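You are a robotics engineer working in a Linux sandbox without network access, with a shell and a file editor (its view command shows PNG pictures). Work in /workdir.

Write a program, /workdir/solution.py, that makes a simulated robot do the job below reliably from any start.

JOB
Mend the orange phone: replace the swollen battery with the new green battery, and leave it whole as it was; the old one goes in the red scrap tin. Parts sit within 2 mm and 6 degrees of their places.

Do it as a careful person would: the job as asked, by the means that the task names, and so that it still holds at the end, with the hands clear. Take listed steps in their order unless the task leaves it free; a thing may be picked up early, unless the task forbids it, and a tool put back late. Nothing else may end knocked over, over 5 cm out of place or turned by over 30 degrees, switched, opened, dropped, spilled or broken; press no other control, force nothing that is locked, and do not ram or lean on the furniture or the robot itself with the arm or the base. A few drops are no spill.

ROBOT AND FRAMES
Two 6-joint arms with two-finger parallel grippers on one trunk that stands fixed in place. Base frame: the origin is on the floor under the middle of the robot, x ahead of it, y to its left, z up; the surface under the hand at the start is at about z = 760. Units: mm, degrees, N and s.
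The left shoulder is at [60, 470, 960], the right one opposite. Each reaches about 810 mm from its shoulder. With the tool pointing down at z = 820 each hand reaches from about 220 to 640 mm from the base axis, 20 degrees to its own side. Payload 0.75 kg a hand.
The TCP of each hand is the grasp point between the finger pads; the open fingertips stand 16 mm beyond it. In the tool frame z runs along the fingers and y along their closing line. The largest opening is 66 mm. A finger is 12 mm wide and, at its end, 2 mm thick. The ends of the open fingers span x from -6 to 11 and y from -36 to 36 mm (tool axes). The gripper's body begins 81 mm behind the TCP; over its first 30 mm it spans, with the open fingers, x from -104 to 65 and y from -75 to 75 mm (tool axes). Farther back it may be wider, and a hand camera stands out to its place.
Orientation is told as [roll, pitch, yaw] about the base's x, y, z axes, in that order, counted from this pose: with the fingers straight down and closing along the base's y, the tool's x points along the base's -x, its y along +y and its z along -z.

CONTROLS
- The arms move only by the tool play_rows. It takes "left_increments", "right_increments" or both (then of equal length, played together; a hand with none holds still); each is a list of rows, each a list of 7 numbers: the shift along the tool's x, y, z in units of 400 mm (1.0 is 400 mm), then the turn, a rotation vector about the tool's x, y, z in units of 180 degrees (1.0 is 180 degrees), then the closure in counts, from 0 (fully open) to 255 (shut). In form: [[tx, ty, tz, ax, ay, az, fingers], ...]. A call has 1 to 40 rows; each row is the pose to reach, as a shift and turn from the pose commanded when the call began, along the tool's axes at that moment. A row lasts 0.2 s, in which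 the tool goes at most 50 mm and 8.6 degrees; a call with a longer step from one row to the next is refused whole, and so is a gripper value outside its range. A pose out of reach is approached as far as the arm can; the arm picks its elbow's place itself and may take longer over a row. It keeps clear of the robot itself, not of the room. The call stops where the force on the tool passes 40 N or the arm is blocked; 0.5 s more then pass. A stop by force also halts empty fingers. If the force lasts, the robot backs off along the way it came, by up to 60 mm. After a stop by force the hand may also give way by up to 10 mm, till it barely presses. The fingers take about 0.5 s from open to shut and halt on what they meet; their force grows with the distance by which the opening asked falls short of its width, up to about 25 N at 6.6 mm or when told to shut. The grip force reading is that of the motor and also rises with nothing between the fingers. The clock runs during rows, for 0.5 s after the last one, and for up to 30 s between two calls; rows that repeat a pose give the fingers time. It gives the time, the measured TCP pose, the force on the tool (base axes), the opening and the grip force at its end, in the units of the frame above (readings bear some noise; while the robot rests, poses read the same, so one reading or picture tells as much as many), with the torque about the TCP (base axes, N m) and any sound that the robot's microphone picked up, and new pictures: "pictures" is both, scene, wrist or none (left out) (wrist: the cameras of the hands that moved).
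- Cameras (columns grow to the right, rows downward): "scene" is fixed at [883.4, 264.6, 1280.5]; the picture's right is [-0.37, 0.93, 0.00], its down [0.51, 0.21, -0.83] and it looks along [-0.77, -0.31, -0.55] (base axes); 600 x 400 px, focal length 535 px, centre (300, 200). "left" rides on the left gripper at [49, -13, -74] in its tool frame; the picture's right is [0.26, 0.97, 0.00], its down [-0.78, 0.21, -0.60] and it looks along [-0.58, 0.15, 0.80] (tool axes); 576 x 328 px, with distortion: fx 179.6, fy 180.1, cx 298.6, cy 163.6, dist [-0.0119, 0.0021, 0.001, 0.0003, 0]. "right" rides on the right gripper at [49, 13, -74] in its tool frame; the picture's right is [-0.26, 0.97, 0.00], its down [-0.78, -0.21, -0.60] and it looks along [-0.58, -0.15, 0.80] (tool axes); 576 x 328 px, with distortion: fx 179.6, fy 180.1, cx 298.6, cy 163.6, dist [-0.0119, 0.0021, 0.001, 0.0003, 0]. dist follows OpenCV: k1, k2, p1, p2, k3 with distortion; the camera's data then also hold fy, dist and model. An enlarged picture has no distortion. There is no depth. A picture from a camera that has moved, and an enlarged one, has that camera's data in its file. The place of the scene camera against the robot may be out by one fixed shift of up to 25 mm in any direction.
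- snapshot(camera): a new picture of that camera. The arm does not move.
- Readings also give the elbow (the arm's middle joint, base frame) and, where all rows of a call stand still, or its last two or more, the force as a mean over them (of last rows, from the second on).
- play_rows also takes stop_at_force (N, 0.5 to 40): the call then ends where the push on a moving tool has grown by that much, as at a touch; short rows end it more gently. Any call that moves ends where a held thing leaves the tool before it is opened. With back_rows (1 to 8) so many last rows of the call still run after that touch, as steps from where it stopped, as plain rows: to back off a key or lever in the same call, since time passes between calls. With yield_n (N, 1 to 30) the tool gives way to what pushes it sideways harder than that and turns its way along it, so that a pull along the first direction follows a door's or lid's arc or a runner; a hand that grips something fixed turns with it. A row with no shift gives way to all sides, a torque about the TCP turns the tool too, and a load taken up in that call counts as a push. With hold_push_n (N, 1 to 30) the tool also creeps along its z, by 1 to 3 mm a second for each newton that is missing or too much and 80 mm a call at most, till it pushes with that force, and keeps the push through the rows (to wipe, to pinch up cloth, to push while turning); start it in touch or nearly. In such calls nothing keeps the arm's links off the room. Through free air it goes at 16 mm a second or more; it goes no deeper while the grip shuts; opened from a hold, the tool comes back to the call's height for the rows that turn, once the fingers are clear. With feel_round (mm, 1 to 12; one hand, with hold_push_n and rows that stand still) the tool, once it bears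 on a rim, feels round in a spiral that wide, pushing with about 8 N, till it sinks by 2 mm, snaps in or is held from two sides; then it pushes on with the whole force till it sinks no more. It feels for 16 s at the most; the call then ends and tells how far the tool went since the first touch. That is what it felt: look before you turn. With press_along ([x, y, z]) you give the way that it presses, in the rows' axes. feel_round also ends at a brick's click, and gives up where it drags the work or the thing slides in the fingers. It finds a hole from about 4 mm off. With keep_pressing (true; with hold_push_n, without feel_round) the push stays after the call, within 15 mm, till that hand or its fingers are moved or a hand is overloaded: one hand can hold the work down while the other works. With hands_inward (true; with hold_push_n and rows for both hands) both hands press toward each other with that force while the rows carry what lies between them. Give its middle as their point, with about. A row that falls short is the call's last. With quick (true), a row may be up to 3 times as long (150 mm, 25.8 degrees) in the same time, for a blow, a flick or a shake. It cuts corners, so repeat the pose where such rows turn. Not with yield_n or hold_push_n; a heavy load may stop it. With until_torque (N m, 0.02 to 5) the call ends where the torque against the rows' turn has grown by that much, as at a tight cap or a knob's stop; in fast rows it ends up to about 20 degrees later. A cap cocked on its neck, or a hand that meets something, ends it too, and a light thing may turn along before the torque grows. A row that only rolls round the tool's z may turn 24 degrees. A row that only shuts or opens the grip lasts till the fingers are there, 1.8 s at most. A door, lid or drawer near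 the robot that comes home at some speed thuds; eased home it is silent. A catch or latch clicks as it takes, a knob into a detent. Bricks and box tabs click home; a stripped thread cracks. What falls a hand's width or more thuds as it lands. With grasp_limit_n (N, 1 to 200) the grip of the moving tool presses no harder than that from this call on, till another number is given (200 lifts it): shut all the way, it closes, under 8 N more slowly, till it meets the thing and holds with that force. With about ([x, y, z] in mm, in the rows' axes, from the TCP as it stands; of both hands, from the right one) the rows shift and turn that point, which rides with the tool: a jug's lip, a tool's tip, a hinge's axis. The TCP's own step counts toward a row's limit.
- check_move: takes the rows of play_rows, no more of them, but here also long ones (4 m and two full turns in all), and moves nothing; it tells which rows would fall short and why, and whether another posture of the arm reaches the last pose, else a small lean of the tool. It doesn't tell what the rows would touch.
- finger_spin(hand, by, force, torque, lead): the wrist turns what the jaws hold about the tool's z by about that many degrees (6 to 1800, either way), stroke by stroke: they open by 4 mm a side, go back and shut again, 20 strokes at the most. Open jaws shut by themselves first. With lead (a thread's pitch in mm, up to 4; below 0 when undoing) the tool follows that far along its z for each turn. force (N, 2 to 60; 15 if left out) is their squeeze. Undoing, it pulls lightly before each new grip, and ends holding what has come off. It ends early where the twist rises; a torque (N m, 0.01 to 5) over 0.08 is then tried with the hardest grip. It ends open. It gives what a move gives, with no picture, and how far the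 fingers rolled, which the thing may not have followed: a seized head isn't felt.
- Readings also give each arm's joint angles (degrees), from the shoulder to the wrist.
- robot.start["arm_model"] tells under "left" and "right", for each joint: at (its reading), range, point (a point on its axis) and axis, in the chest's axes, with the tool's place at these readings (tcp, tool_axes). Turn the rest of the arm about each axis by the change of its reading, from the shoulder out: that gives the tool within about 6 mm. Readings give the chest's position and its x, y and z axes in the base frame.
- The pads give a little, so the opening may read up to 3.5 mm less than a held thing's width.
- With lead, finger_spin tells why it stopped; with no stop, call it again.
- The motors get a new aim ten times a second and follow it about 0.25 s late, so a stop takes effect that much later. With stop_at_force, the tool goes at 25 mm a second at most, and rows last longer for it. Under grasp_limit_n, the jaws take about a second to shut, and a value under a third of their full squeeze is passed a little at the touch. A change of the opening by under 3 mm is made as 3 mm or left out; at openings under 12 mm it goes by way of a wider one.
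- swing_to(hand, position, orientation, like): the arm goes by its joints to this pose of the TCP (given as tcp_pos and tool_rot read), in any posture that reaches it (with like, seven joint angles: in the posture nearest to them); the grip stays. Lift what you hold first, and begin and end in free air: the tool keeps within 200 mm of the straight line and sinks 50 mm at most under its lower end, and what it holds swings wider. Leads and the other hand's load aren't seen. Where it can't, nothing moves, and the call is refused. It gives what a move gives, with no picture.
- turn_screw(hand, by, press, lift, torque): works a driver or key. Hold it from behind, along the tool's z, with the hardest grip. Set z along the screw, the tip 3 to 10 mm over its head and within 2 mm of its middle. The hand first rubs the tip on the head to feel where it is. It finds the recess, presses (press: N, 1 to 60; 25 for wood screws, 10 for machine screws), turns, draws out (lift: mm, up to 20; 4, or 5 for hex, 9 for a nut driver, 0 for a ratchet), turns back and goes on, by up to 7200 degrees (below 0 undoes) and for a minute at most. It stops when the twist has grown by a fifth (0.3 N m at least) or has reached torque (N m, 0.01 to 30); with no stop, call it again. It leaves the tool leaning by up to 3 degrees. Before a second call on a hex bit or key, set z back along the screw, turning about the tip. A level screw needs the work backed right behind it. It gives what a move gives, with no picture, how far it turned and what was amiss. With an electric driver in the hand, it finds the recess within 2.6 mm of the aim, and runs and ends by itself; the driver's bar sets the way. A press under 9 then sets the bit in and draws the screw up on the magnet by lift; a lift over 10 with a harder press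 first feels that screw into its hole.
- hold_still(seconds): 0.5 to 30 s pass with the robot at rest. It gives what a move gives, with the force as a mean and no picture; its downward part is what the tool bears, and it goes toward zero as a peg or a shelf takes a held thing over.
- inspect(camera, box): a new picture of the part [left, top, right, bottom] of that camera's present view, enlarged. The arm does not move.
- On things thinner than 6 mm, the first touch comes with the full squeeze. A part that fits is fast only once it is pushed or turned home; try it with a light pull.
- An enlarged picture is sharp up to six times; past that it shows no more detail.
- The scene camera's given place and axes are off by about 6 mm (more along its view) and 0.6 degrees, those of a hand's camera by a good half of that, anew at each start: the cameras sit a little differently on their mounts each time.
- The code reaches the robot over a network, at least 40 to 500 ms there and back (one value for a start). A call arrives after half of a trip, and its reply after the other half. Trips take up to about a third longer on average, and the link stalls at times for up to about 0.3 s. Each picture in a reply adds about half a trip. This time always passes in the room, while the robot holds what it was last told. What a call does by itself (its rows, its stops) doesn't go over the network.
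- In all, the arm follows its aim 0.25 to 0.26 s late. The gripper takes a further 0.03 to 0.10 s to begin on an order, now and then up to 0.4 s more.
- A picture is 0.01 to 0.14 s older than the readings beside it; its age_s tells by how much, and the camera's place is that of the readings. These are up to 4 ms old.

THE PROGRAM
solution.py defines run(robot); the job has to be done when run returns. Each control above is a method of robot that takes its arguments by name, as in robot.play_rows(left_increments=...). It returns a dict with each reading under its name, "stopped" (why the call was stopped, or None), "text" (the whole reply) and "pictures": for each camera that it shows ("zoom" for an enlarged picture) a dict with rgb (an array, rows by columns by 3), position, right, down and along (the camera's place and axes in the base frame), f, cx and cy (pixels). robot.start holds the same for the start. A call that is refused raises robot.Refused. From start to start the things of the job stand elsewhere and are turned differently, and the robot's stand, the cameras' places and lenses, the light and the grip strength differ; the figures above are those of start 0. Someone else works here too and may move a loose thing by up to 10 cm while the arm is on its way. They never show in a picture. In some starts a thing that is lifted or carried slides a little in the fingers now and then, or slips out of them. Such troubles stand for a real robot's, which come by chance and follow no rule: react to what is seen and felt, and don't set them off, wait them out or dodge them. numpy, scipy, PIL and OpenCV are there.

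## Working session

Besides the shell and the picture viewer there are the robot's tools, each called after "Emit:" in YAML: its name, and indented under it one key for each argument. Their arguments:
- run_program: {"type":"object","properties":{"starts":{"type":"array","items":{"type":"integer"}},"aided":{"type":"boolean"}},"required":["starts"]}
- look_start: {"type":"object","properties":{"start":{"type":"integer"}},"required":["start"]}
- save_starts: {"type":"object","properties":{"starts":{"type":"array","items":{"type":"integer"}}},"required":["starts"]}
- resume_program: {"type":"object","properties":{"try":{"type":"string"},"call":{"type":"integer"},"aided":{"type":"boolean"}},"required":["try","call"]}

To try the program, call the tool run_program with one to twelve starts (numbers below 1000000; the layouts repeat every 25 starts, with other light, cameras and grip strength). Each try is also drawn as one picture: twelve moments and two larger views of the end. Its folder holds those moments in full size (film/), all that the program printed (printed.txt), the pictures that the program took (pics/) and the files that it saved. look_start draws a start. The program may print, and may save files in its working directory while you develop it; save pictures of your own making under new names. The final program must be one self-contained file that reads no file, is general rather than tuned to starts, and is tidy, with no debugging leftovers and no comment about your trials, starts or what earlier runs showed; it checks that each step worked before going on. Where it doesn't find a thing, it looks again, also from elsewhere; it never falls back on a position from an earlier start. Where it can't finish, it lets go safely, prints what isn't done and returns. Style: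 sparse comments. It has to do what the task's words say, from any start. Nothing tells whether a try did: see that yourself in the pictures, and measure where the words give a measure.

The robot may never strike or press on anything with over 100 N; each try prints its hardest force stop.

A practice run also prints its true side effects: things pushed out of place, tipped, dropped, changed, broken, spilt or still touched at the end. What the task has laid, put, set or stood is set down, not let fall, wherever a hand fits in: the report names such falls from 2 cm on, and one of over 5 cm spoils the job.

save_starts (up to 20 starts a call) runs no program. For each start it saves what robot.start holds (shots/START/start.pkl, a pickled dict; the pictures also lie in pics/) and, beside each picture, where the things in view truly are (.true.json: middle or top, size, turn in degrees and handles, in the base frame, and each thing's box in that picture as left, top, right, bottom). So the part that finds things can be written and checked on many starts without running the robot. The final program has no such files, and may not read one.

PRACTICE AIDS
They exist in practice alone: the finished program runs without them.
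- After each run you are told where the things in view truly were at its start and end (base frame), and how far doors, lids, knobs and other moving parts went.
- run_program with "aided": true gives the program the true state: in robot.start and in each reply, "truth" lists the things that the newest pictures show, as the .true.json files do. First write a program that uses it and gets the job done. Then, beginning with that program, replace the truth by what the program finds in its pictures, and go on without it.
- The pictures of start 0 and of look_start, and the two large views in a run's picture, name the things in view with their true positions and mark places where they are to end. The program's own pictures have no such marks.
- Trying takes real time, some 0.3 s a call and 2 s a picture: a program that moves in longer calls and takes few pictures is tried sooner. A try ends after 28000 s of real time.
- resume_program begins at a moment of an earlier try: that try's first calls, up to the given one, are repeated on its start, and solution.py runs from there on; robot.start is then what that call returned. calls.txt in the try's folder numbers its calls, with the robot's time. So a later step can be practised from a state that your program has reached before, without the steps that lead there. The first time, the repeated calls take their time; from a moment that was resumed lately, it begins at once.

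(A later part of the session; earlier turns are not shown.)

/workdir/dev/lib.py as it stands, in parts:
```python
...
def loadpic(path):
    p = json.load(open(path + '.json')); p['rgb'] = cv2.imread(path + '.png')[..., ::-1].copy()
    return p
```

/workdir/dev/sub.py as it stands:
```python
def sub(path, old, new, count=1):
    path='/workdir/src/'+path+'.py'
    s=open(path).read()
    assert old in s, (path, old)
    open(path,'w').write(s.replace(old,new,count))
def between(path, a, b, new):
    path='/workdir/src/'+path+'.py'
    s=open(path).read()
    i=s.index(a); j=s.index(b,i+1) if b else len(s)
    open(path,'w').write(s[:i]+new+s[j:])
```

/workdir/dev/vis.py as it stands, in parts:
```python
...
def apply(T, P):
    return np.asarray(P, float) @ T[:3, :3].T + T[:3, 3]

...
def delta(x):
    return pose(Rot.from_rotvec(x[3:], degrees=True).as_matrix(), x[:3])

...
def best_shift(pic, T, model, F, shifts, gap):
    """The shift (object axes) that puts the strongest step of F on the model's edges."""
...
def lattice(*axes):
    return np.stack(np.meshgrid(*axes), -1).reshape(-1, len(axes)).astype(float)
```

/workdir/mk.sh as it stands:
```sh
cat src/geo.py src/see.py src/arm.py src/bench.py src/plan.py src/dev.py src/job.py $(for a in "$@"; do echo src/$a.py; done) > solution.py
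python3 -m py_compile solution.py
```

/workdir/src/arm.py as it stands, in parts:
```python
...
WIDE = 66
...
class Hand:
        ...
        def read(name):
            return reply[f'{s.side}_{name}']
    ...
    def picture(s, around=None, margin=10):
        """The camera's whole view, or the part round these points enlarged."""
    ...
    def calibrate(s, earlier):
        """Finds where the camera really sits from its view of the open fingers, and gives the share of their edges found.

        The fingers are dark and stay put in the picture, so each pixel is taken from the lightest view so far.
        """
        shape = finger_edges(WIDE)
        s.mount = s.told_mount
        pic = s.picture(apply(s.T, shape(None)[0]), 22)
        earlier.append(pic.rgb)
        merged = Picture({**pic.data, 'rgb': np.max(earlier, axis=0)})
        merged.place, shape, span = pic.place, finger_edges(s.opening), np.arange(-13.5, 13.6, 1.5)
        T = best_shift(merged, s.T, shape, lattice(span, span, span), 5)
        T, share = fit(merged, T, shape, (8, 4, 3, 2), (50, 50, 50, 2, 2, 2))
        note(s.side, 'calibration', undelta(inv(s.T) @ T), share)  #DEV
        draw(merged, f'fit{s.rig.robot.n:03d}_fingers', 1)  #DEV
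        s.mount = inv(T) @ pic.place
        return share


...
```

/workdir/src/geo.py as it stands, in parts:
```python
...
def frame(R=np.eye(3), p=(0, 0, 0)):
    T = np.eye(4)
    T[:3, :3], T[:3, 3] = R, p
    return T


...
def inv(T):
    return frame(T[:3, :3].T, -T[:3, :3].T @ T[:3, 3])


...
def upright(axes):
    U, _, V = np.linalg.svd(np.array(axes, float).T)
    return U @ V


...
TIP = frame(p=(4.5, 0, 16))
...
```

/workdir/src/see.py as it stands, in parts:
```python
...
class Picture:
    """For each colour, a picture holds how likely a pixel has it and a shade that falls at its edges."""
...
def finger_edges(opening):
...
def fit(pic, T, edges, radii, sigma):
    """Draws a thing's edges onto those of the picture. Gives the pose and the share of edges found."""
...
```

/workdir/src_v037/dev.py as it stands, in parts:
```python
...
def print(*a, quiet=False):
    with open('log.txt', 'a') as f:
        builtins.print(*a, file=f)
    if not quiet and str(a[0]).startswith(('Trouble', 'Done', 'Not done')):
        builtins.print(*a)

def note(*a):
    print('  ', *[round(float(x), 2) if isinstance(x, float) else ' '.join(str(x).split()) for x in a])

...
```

Emit:
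run_program:
  starts: [220,158,133,110,172,176]

```text
start 220: the program ran to its end; ended at 57 s after 35 calls; force stops 0; side effects: none; picture: runs/078_start220/film.png
truly, at the start (base frame, mm): orange phone middle [355.0, 20.0, 767.0], turned -85.0 degrees; new green battery middle [418.0, -71.0, 779.0], turned -119.0 degrees; orange battery door middle [340.0, 19.0, 772.0], turned -85.0 degrees; red scrap tin top [395.0, 124.0, 764.0], turned -169.0 degrees; red scrap tin middle [395.0, 124.0, 771.0], turned -169.0 degrees; battery rest middle [418.0, -71.0, 768.0], turned -119.0 degrees; scrap circuit board middle [607.0, 267.0, 765.0], turned -87.0 degrees; scrap tray middle [610.0, 210.0, 775.0], turned -87.0 degrees; scrap circuit board middle [610.0, 211.0, 765.0], turned -87.0 degrees; scrap circuit board middle [613.0, 155.0, 765.0], turned -87.0 degrees; cross-head screwdriver middle [612.0, -130.0, 765.0], turned -2.0 degrees; star screwdriver middle [612.0, -102.0, 765.0], turned 1.0 degrees; flat screwdriver middle [612.0, -74.0, 765.0], turned 4.0 degrees; cleaning brush middle [620.0, -195.0, 768.0], turned 0.0 degrees; plastic pry tool middle [610.0, -35.0, 762.0], turned 2.0 degrees; kitchen scale tare button middle [764.0, 145.0, 779.0], slid to -0.0 (shut 0.0, open 2.0)
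truly, at the end (base frame, mm): orange phone middle [355.0, 20.0, 767.0], turned -85.0 degrees; new green battery middle [418.0, -71.0, 779.0], turned -119.0 degrees; orange battery door middle [340.0, 19.0, 772.0], turned -85.0 degrees; red scrap tin top [395.0, 124.0, 764.0], turned -169.0 degrees; red scrap tin middle [395.0, 124.0, 771.0], turned -169.0 degrees; scrap circuit board middle [607.0, 267.0, 765.0], turned -87.0 degrees; battery rest middle [418.0, -71.0, 768.0], turned -119.0 degrees; scrap tray middle [610.0, 210.0, 775.0], turned -87.0 degrees; scrap circuit board middle [610.0, 211.0, 765.0], turned -87.0 degrees; scrap circuit board middle [613.0, 155.0, 765.0], turned -87.0 degrees; cleaning brush middle [620.0, -195.0, 768.0], turned 0.0 degrees; cross-head screwdriver middle [612.0, -130.0, 765.0], turned -2.0 degrees; black test lead plug middle [595.0, -474.0, 797.0], turned -90.0 degrees; star screwdriver middle [612.0, -102.0, 765.0], turned 1.0 degrees; small steel dish middle [650.0, -275.0, 774.0], turned -90.0 degrees; flat screwdriver middle [612.0, -74.0, 765.0], turned 4.0 degrees
truly, parts that move: kitchen scale tare button slides from 0 (shut) to 2 (open) mm: -0 at the start, -0 to -0 on the way, -0 at the end
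Done.

start 158: the program ran to its end; ended at 48 s after 35 calls; force stops 0; side effects: none; picture: runs/078_start158/film.png
truly, at the start (base frame, mm): orange phone middle [361.0, 53.0, 767.0], turned -81.0 degrees; new green battery middle [440.0, -50.0, 779.0], turned -65.0 degrees; orange battery door middle [346.0, 50.0, 772.0], turned -81.0 degrees; red scrap tin top [385.0, 192.0, 764.0], turned -94.0 degrees; battery rest middle [440.0, -50.0, 768.0], turned -65.0 degrees; flat screwdriver middle [612.0, -74.0, 765.0], turned 4.0 degrees; star screwdriver middle [612.0, -102.0, 765.0], turned 1.0 degrees; red scrap tin middle [385.0, 192.0, 771.0], turned -94.0 degrees; cross-head screwdriver middle [612.0, -130.0, 765.0], turned -2.0 degrees; plastic pry tool middle [610.0, -35.0, 762.0], turned 2.0 degrees; cleaning brush middle [620.0, -195.0, 768.0], turned 0.0 degrees; small steel dish middle [650.0, -275.0, 774.0], turned -90.0 degrees; scrap circuit board middle [613.0, 155.0, 765.0], turned -87.0 degrees; scrap tray middle [610.0, 210.0, 775.0], turned -87.0 degrees; scrap circuit board middle [610.0, 211.0, 765.0], turned -87.0 degrees
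truly, at the end (base frame, mm): orange phone middle [361.0, 53.0, 767.0], turned -81.0 degrees; new green battery middle [440.0, -50.0, 779.0], turned -65.0 degrees; orange battery door middle [346.0, 50.0, 772.0], turned -81.0 degrees; red scrap tin top [385.0, 192.0, 764.0], turned -94.0 degrees; red scrap tin middle [385.0, 192.0, 771.0], turned -94.0 degrees; battery rest middle [440.0, -50.0, 768.0], turned -65.0 degrees; scrap circuit board middle [607.0, 267.0, 765.0], turned -87.0 degrees; scrap tray middle [610.0, 210.0, 775.0], turned -87.0 degrees; scrap circuit board middle [610.0, 211.0, 765.0], turned -87.0 degrees; cleaning brush middle [620.0, -195.0, 768.0], turned 0.0 degrees; cross-head screwdriver middle [612.0, -130.0, 765.0], turned -2.0 degrees; black test lead plug middle [595.0, -474.0, 797.0], turned -90.0 degrees; scrap circuit board middle [613.0, 155.0, 765.0], turned -87.0 degrees; star screwdriver middle [612.0, -102.0, 765.0], turned 1.0 degrees; small steel dish middle [650.0, -275.0, 774.0], turned -90.0 degrees; flat screwdriver middle [612.0, -74.0, 765.0], turned 4.0 degrees
truly, parts that move: kitchen scale tare button slides from 0 (shut) to 2 (open) mm: -0 at the start, -0 to -0 on the way, -0 at the end
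Done.

start 133: the program ran to its end; ended at 44 s after 35 calls; force stops 0; side effects: none; picture: runs/078_start133/film.png
truly, at the start (base frame, mm): orange phone middle [361.0, 53.0, 767.0], turned -81.0 degrees; new green battery middle [440.0, -49.0, 779.0], turned -65.0 degrees; orange battery door middle [346.0, 50.0, 772.0], turned -81.0 degrees; red scrap tin top [385.0, 193.0, 764.0], turned -94.0 degrees; battery rest middle [440.0, -49.0, 768.0], turned -65.0 degrees; red scrap tin middle [385.0, 193.0, 771.0], turned -94.0 degrees; flat screwdriver middle [612.0, -74.0, 765.0], turned 4.0 degrees; star screwdriver middle [612.0, -102.0, 765.0], turned 1.0 degrees; cross-head screwdriver middle [612.0, -130.0, 765.0], turned -2.0 degrees; plastic pry tool middle [610.0, -35.0, 762.0], turned 2.0 degrees; scrap tray middle [610.0, 210.0, 775.0], turned -87.0 degrees; scrap circuit board middle [610.0, 211.0, 765.0], turned -87.0 degrees; scrap circuit board middle [607.0, 267.0, 765.0], turned -87.0 degrees; scrap circuit board middle [613.0, 155.0, 765.0], turned -87.0 degrees; cleaning brush middle [620.0, -195.0, 768.0], turned 0.0 degrees; small steel dish middle [650.0, -275.0, 774.0], turned -90.0 degrees
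truly, at the end (base frame, mm): orange phone middle [361.0, 53.0, 767.0], turned -81.0 degrees; new green battery middle [440.0, -49.0, 779.0], turned -65.0 degrees; orange battery door middle [346.0, 50.0, 772.0], turned -81.0 degrees; red scrap tin top [385.0, 193.0, 764.0], turned -94.0 degrees; red scrap tin middle [385.0, 193.0, 771.0], turned -94.0 degrees; battery rest middle [440.0, -49.0, 768.0], turned -65.0 degrees; cleaning brush middle [620.0, -195.0, 768.0], turned 0.0 degrees; cross-head screwdriver middle [612.0, -130.0, 765.0], turned -2.0 degrees; scrap tray middle [610.0, 210.0, 775.0], turned -87.0 degrees; scrap circuit board middle [607.0, 267.0, 765.0], turned -87.0 degrees; scrap circuit board middle [610.0, 211.0, 765.0], turned -87.0 degrees; black test lead plug middle [595.0, -474.0, 797.0], turned -90.0 degrees; star screwdriver middle [612.0, -102.0, 765.0], turned 1.0 degrees; scrap circuit board middle [613.0, 155.0, 765.0], turned -87.0 degrees; small steel dish middle [650.0, -275.0, 774.0], turned -90.0 degrees; flat screwdriver middle [612.0, -74.0, 765.0], turned 4.0 degrees
truly, parts that move: kitchen scale tare button slides from 0 (shut) to 2 (open) mm: -0 at the start, -0 to -0 on the way, -0 at the end; multimeter dial turns from 0 (shut) to 100 (open) degrees: 0 at the start, 0 to 0 on the way, 0 at the end
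Done.

start 110: the program ran to its end; ended at 52 s after 35 calls; force stops 0; side effects: none; picture: runs/078_start110/film.png
truly, at the start (base frame, mm): orange phone middle [422.0, 70.0, 767.0], turned -136.0 degrees; new green battery middle [393.0, -68.0, 779.0], turned -70.0 degrees; orange battery door middle [411.0, 81.0, 772.0], turned -136.0 degrees; red scrap tin top [433.0, 219.0, 764.0], turned -81.0 degrees; red scrap tin middle [433.0, 219.0, 771.0], turned -81.0 degrees; battery rest middle [393.0, -68.0, 768.0], turned -70.0 degrees; scrap tray middle [610.0, 210.0, 775.0], turned -87.0 degrees; scrap circuit board middle [613.0, 155.0, 765.0], turned -87.0 degrees; scrap circuit board middle [610.0, 211.0, 765.0], turned -87.0 degrees; scrap circuit board middle [607.0, 267.0, 765.0], turned -87.0 degrees; flat screwdriver middle [612.0, -74.0, 765.0], turned 4.0 degrees; star screwdriver middle [612.0, -102.0, 765.0], turned 1.0 degrees; cross-head screwdriver middle [612.0, -130.0, 765.0], turned -2.0 degrees; plastic pry tool middle [610.0, -35.0, 762.0], turned 2.0 degrees
truly, at the end (base frame, mm): orange phone middle [422.0, 70.0, 767.0], turned -136.0 degrees; new green battery middle [393.0, -68.0, 779.0], turned -70.0 degrees; orange battery door middle [411.0, 81.0, 772.0], turned -136.0 degrees; red scrap tin top [433.0, 219.0, 764.0], turned -81.0 degrees; red scrap tin middle [433.0, 219.0, 771.0], turned -81.0 degrees; battery rest middle [393.0, -68.0, 768.0], turned -70.0 degrees; scrap circuit board middle [607.0, 267.0, 765.0], turned -87.0 degrees; scrap tray middle [610.0, 210.0, 775.0], turned -87.0 degrees; scrap circuit board middle [610.0, 211.0, 765.0], turned -87.0 degrees; cleaning brush middle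 [620.0, -195.0, 768.0], turned 0.0 degrees; cross-head screwdriver middle [612.0, -130.0, 765.0], turned -2.0 degrees; scrap circuit board middle [613.0, 155.0, 765.0], turned -87.0 degrees; black test lead plug middle [595.0, -474.0, 797.0], turned -90.0 degrees; star screwdriver middle [612.0, -102.0, 765.0], turned 1.0 degrees; small steel dish middle [650.0, -275.0, 774.0], turned -90.0 degrees; flat screwdriver middle [612.0, -74.0, 765.0], turned 4.0 degrees
truly, parts that move: kitchen scale tare button slides from 0 (shut) to 2 (open) mm: -0 at the start, -0 to -0 on the way, -0 at the end
Done.

start 172: the program ran to its end; ended at 42 s after 35 calls; force stops 0; side effects: none; picture: runs/078_start172/film.png
truly, at the start (base frame, mm): orange phone middle [314.0, 23.0, 767.0], turned -89.0 degrees; new green battery middle [426.0, -74.0, 779.0], turned -91.0 degrees; orange battery door middle [299.0, 22.0, 772.0], turned -89.0 degrees; red scrap tin top [324.0, 136.0, 764.0], turned 31.0 degrees; battery rest middle [426.0, -74.0, 768.0], turned -91.0 degrees; red scrap tin middle [324.0, 136.0, 771.0], turned 31.0 degrees; star screwdriver middle [562.0, -102.0, 765.0], turned 1.0 degrees; flat screwdriver middle [562.0, -74.0, 765.0], turned 4.0 degrees; cross-head screwdriver middle [562.0, -130.0, 765.0], turned -2.0 degrees; plastic pry tool middle [560.0, -35.0, 762.0], turned 2.0 degrees; cleaning brush middle [570.0, -195.0, 768.0], turned 0.0 degrees; scrap tray middle [560.0, 210.0, 775.0], turned -87.0 degrees; scrap circuit board middle [563.0, 155.0, 765.0], turned -87.0 degrees; scrap circuit board middle [560.0, 211.0, 765.0], turned -87.0 degrees; small steel dish middle [600.0, -275.0, 774.0], turned -90.0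 degrees; scrap circuit board middle [557.0, 267.0, 765.0], turned -87.0 degrees
truly, at the end (base frame, mm): orange phone middle [314.0, 23.0, 767.0], turned -89.0 degrees; new green battery middle [426.0, -74.0, 779.0], turned -91.0 degrees; orange battery door middle [299.0, 22.0, 772.0], turned -89.0 degrees; red scrap tin top [324.0, 136.0, 764.0], turned 31.0 degrees; red scrap tin middle [324.0, 136.0, 771.0], turned 31.0 degrees; battery rest middle [426.0, -74.0, 768.0], turned -91.0 degrees; scrap tray middle [560.0, 210.0, 775.0], turned -87.0 degrees; scrap circuit board middle [560.0, 211.0, 765.0], turned -87.0 degrees; scrap circuit board middle [557.0, 267.0, 765.0], turned -87.0 degrees; cleaning brush middle [570.0, -195.0, 768.0], turned 0.0 degrees; scrap circuit board middle [563.0, 155.0, 765.0], turned -87.0 degrees; cross-head screwdriver middle [562.0, -130.0, 765.0], turned -2.0 degrees; small steel dish middle [600.0, -275.0, 774.0], turned -90.0 degrees; star screwdriver middle [562.0, -102.0, 765.0], turned 1.0 degrees; black test lead middle [610.0, -382.0, 765.0]; multimeter dial middle [598.0, -490.0, 794.0], turned to 0.0 degrees (shut 0.0, open 100.0)
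truly, parts that move: multimeter dial turns from 0 (shut) to 100 (open) degrees: 0 at the start, 0 to 0 on the way, 0 at the end
Done.

start 176: the program ran to its end; ended at 46 s after 35 calls; force stops 0; side effects: none; picture: runs/078_start176/film.png
truly, at the start (base frame, mm): orange phone middle [401.0, 51.0, 767.0], turned -93.0 degrees; new green battery middle [378.0, -91.0, 779.0], turned -107.0 degrees; orange battery door middle [386.0, 52.0, 772.0], turned -93.0 degrees; red scrap tin top [416.0, 177.0, 764.0], turned 42.0 degrees; battery rest middle [378.0, -91.0, 768.0], turned -107.0 degrees; red scrap tin middle [416.0, 177.0, 771.0], turned 42.0 degrees
truly, at the end (base frame, mm): orange phone middle [401.0, 51.0, 767.0], turned -93.0 degrees; new green battery middle [378.0, -91.0, 779.0], turned -107.0 degrees; orange battery door middle [386.0, 52.0, 772.0], turned -93.0 degrees; red scrap tin top [416.0, 177.0, 764.0], turned 42.0 degrees; red scrap tin middle [416.0, 177.0, 771.0], turned 42.0 degrees; battery rest middle [378.0, -91.0, 768.0], turned -107.0 degrees; scrap circuit board middle [657.0, 267.0, 765.0], turned -87.0 degrees; scrap tray middle [660.0, 210.0, 775.0], turned -87.0 degrees; scrap circuit board middle [660.0, 211.0, 765.0], turned -87.0 degrees; cleaning brush middle [670.0, -195.0, 768.0], turned 0.0 degrees; black test lead plug middle [645.0, -474.0, 797.0], turned -90.0 degrees; scrap circuit board middle [663.0, 155.0, 765.0], turned -87.0 degrees
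truly, parts that move: multimeter dial turns from 0 (shut) to 100 (open) degrees: 0 at the start, 0 to 0 on the way, 0 at the end; kitchen scale tare button slides from 0 (shut) to 2 (open) mm: -0 at the start, -0 to -0 on the way, -0 at the end
Done.
```

```bash
cd /workdir && for d in runs/078_*; do echo $d; grep -E 'stand|calibration' $d/log.txt | paste - - - | sed 's/calibration//g; s/  */ /g' | cut -c1-200; done
```

```text
runs/078_start110
 stand [280. 240. 840. 0. 0. 0.]	 left [-6.5 1.8 9.7 -0.1 0.3 -0.1] 1.0	 left [-6.5 1.8 9.7 -0.1 0.3 -0.1] 1.0
 stand [280. 140. 840. 0. 0. 0.]	 left [-6.5 1.8 9.7 -0.1 0.3 -0.1] 1.0	 left [-6.5 1.8 9.7 -0.1 0.3 -0.1] 1.0
 stand [280. 80. 840. 0. 0. 0.]	 left [-6.5 1.8 9.7 -0.1 0.3 -0.1] 1.0	 left [-6.5 1.8 9.7 -0.1 0.3 -0.1] 1.0
 stand [380. 140. 840. 0. 0. -60.]	 left [-6.5 1.9 9.7 -0. 0.3 -0.1] 1.0	 left [-6.5 1.8 9.7 -0.1 0.3 -0.1] 1.0
 stand [ 300. -240. 840. 0. 0. 0.]	 right [-0.7 -0.2 -2.5 0.2 -0. -0. ] 1.0	 right [-0.7 -0.2 -2.5 0.3 -0. -0. ] 1.0
 stand [ 360. -240. 840. 0. 0. 30.]	 right [-0.7 -0.2 -2.4 0.2 0.1 -0.1] 1.0	 right [-0.7 -0.2 -2.4 0.2 -0. -0.1] 1.0
 stand [ 280. -180. 840. 0. 0. 0.]	 right [-0.7 -0.2 -2.5 0.2 0. -0.1] 1.0	 right [-0.7 -0.2 -2.5 0.2 0. -0.1] 1.0
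 stand [ 340. -180. 840. 0. 0. -30.]	 right [-0.7 -0.2 -2.5 0.2 0. -0.1] 1.0	 right [-0.7 -0.2 -2.5 0.2 -0. -0.1] 1.0
runs/078_start133
 stand [400. 180. 840. 0. 0. 30.]	 left [-1.9 3.2 5.4 -0.4 0.4 0.2] 1.0	 left [-1.9 3.2 5.4 -0.3 0.4 0.2] 1.0
 stand [420. 100. 840. 0. 0. 0.]	 left [-1.9 3.3 5.3 -0.3 0.3 0.3] 1.0	 left [-1.9 3.3 5.4 -0.3 0.3 0.3] 1.0
 stand [360. 20. 840. 0. 0. -60.]	 left [-1.9 3.3 5.3 -0.3 0.3 0.3] 1.0	 left [-1.9 3.3 5.3 -0.3 0.3 0.3] 1.0
 stand [460. 60. 840. 0. 0. 30.]	 left [-2. 3.3 5.4 -0.3 0.3 0.3] 1.0	 left [-1.9 3.3 5.3 -0.3 0.4 0.3] 1.0
 stand [ 300. -240. 840. 0. 0. 0.]	 right [-1.7 0.7 -2.3 0.1 0.1 0.2] 1.0	 right [-1.7 0.7 -2.3 0.1 0.1 0.2] 1.0
 stand [ 360. -240. 840. 0. 0. 0.]	 right [-1.7 0.7 -2.3 0.1 0.1 0.2] 1.0	 right [-1.7 0.7 -2.3 0.1 0.1 0.2] 1.0
 stand [ 300. -180. 840. 0. 0. 30.]	 right [-1.7 0.6 -2.3 0.1 0.1 0.2] 1.0	 right [-1.7 0.7 -2.3 0.1 0.1 0.2] 1.0
 stand [ 360. -180. 840. 0. 0. 60.]	 right [-1.7 0.6 -2.3 0.1 0. 0.2] 1.0	 right [-1.7 0.6 -2.3 0.1 0.1 0.2] 1.0
runs/078_start158
 stand [420. 220. 840. 0. 0. 60.]	 left [-0.6 0.5 2.9 -0.2 0.1 0.1] 1.0	 left [-0.6 0.5 2.9 -0.2 0.1 0.1] 1.0
 stand [380. 40. 840. 0. 0. -60.]	 left [-0.6 0.5 2.9 -0.2 0.1 0. ] 1.0	 left [-0.6 0.5 2.9 -0.2 0.1 0.1] 1.0
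 stand [440. 160. 840. 0. 0. 0.]	 left [-0.6 0.5 2.9 -0.2 0.1 0.1] 1.0	 left [-0.6 0.5 2.9 -0.2 0.1 0.1] 1.0
 stand [300. 240. 840. 0. 0. -30.]	 left [-0.6 0.5 2.9 -0.2 0.1 0.1] 1.0	 left [-0.6 0.5 2.9 -0.2 0.1 0.1] 1.0
 stand [ 280. -220. 840. 0. 0. 0.]	 right [ 1.5 -0.9 -0.5 0.2 0.1 -0.1] 1.0	 right [ 1.5 -0.9 -0.5 0.2 0.1 -0.1] 1.0
 stand [ 340. -200. 840. 0. 0. -30.]	 right [ 1.5 -0.9 -0.5 0.2 0.1 -0.1] 1.0	 right [ 1.5 -0.9 -0.5 0.2 0.1 -0.1] 1.0
 stand [ 300. -160. 840. 0. 0. 0.]	 right [ 1.5 -0.9 -0.5 0.2 0.1 -0.1] 1.0	 right [ 1.5 -0.9 -0.5 0.2 0.1 -0.1] 1.0
 stand [ 280. -100. 840. 0. 0. 0.]	 right [ 1.5 -0.9 -0.5 0.1 0.1 -0.2] 1.0	 right [ 1.5 -0.9 -0.5 0.2 0.1 -0.1] 1.0
runs/078_start172
 stand [340. 0. 840. 0. 0. -60.]	 left [-5.4 -1.8 5.1 -0. 0.1 0.1] 1.0	 left [-5.4 -1.8 5.1 -0.1 0.2 0.1] 1.0
 stand [320. 220. 840. 0. 0. 60.]	 left [-5.4 -1.9 5.2 -0.1 0.2 0. ] 1.0	 left [-5.4 -1.8 5.1 -0.1 0.2 0. ] 1.0
 stand [280. -20. 840. 0. 0. 30.]	 left [-5.4 -1.9 5.1 -0.1 0. 0. ] 0.99	 left [-5.4 -1.8 5.1 -0. 0.1 0. ] 1.0
 stand [340. 120. 840. 0. 0. 30.]	 left [-5.4 -1.9 5.2 0. 0.2 0. ] 1.0	 left [-5.4 -1.8 5.1 -0. 0.1 0. ] 1.0
 stand [ 320. -240. 840. 0. 0. 0.]	 right [-3.8 3.2 1.9 -0.1 0.1 0.3] 1.0	 right [-3.8 3.2 1.9 -0.1 0.1 0.3] 1.0
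 stand [ 380. -240. 840. 0. 0. 0.]	 right [-3.8 3.2 1.9 -0.1 0.1 0.3] 1.0	 right [-3.8 3.2 1.9 -0.1 0.1 0.3] 1.0
 stand [ 300. -180. 840. 0. 0. 30.]	 right [-3.8 3.2 1.9 -0.1 0.2 0.3] 1.0	 right [-3.8 3.2 1.9 -0.1 0.1 0.3] 1.0
 stand [ 340. -140. 840. 0. 0. 30.]	 right [-3.8 3.2 1.9 -0.1 0.1 0.3] 1.0	 right [-3.8 3.2 1.9 -0.1 0.1 0.3] 1.0
runs/078_start176
 stand [400. 60. 840. 0. 0. -30.]	 left [-0.5 0.8 -0.5 -0.1 0.4 0. ] 1.0	 left [-0.5 0.8 -0.5 -0.1 0.3 0. ] 1.0
 stand [300. 180. 840. 0. 0. 0.]	 left [-0.5 0.8 -0.5 -0.1 0.4 -0. ] 1.0	 left [-0.5 0.8 -0.5 -0.1 0.3 0. ] 1.0
 stand [300. 40. 840. 0. 0. 0.]	 left [-0.5 0.8 -0.5 -0.1 0.4 0. ] 1.0	 left [-0.5 0.8 -0.5 -0.1 0.3 0. ] 1.0
 stand [440. 20. 840. 0. 0. 0.]	 left [-0.5 0.8 -0.5 -0.1 0.3 -0. ] 1.0	 left [-0.5 0.8 -0.5 -0.1 0.3 0. ] 1.0
 stand [ 320. -240. 840. 0. 0. 0.]	 right [-4. -2.4 -0.5 0.4 0.1 0.2] 1.0	 right [-4. -2.4 -0.5 0.4 0.1 0.2] 1.0
 stand [ 380. -240. 840. 0. 0. -30.]	 right [-4. -2.4 -0.5 0.3 0.1 0.2] 1.0	 right [-4. -2.4 -0.5 0.4 0.1 0.2] 1.0
 stand [ 400. -180. 840. 0. 0. -30.]	 right [-4. -2.4 -0.6 0.3 0.1 0.2] 1.0	 right [-4. -2.4 -0.5 0.4 0.1 0.2] 1.0
 stand [ 440. -240. 840. 0. 0. -60.]	 right [-4. -2.4 -0.5 0.4 0.1 0.3] 1.0	 right [-4. -2.4 -0.5 0.4 0.1 0.2] 1.0
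runs/078_start220
 stand [400. 200. 840. 0. 0. 30.]	 left [ 2.4 6.7 3.5 -0.5 0.1 0.2] 1.0	 left [ 2.4 6.7 3.5 -0.5 0.1 0.2] 1.0
 stand [420. 120. 840. 0. 0. 0.]	 left [ 2.4 6.7 3.4 -0.4 0.2 0.3] 1.0	 left [ 2.4 6.7 3.4 -0.4 0.2 0.3] 1.0
 stand [300. 240. 840. 0. 0. -60.]	 left [ 2.4 6.8 3.4 -0.4 0.2 0.3] 1.0	 left [ 2.4 6.8 3.4 -0.4 0.1 0.3] 1.0
 stand [420. 60. 840. 0. 0. 0.]	 left [ 2.4 6.7 3.4 -0.4 0.3 0.3] 0.79	 left [ 2.4 6.8 3.4 -0.4 0.2 0.3] 1.0
 stand [ 300. -240. 840. 0. 0. 0.]	 right [ 5.3 5.2 -8.9 -0.1 -0.1 -0.1] 1.0	 right [ 5.3 5.2 -8.9 -0.1 -0.1 -0.1] 1.0
 stand [ 360. -240. 840. 0. 0. 0.]	 right [ 5.3 5.2 -8.9 -0.1 -0.1 -0.1] 1.0	 right [ 5.3 5.2 -8.9 -0.1 -0.1 -0.1] 1.0
 stand [ 280. -180. 840. 0. 0. 30.]	 right [ 5.3 5.2 -8.9 -0.1 -0.1 -0.1] 1.0	 right [ 5.3 5.2 -8.9 -0.1 -0.1 -0.1] 1.0
 stand [ 420. -240. 840. 0. 0. 30.]	 right [ 5.3 5.2 -8.9 -0.1 -0.2 -0.2] 1.0	 right [ 5.3 5.2 -8.9 -0.1 -0.1 -0.1] 1.0
```

```bash
cd /workdir && ls runs/078_start220/pics | head -8; cat > /tmp/c.py <<'E'
exec(open('/workdir/dev/lib.py').read())
rng=np.random.default_rng(0)
import time
res={}
for run in sorted(glob.glob('/workdir/runs/078_*')):
    fs=sorted(glob.glob(run+'/pics/*_zoom.png'))
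    for f in (fs[0], fs[8]):
        pic=Picture(loadpic(f[:-4]))
        side=1 if f==fs[0] else -1
        mount=inv(TIP)@frame(upright([[0.26*side,0.97,0],[-0.78,0.21*side,-0.6],[-0.58,0.15*side,0.8]]),[49,-13*side,-74])
        shape=finger_edges(66)
        def cal(T0, span):
            T=best_shift(pic,T0,shape,lattice(span,span,span),5)
            return fit(pic,T,shape,(8,4,3,2),(50,50,50,2,2,2))
        ref,sh=cal(pic.place@inv(mount), np.arange(-13.5,13.6,1.5))
        for k in range(12):
            d=rng.normal(size=6)*(6,6,8,.5,.5,.5)
            for name,span in (('13.5',np.arange(-13.5,13.6,1.5)),('18',np.arange(-18,18.1,1.5)),('18/2',np.arange(-18,18.1,2))):
                t=time.time()
                T,s_=cal(ref@delta(d),span)
                e=np.linalg.norm((T-ref)[:3,3])
                res.setdefault(name,[]).append((e<0.5,time.time()-t))
                if e>0.5: print(name,d,e,s_)
for k,v in res.items(): print(k,np.mean(v,0).round(3).tolist())
E
python3 /tmp/c.py
```

```text
000_left.json
000_left.png
000_right.json
000_right.png
000_scene.json
000_scene.png
005_zoom.json
005_zoom.png
13.5 [ -1.8  -2.1 -20.   -0.4  -0.1   0.8] 13.878279241642907 0.7916666666666666
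13.5 [-3.6  4.6 19.1 -0.8 -0.4  0.6] 2.2694887426447314 0.6666666666666666
13.5 [0.986, 0.056]
18 [1.0, 0.124]
18/2 [1.0, 0.055]
```

```bash
cd /workdir && cat > /tmp/e.py <<'E'
exec(open('/workdir/dev/sub.py').read())
between('arm', "        shape = finger_edges(WIDE)\n", "        note(s.side, 'calibration'", '''        s.mount = s.told_mount
        pic = s.picture(apply(s.T, finger_edges(WIDE)(None)[0]), 22)
        earlier.append(pic.rgb)
        merged = Picture({**pic.data, 'rgb': np.max(earlier, axis=0)})
        merged.place = pic.place
        shape, span = finger_edges(s.opening), np.arange(-18, 19, 2)
        T = best_shift(merged, s.T, shape, lattice(span, span, span), 5)
        T, share = fit(merged, T, shape, (8, 4, 3, 2), (50, 50, 50, 2, 2, 2))
''')
E
python3 /tmp/e.py; sh mk.sh
```

```text
(no output)
```

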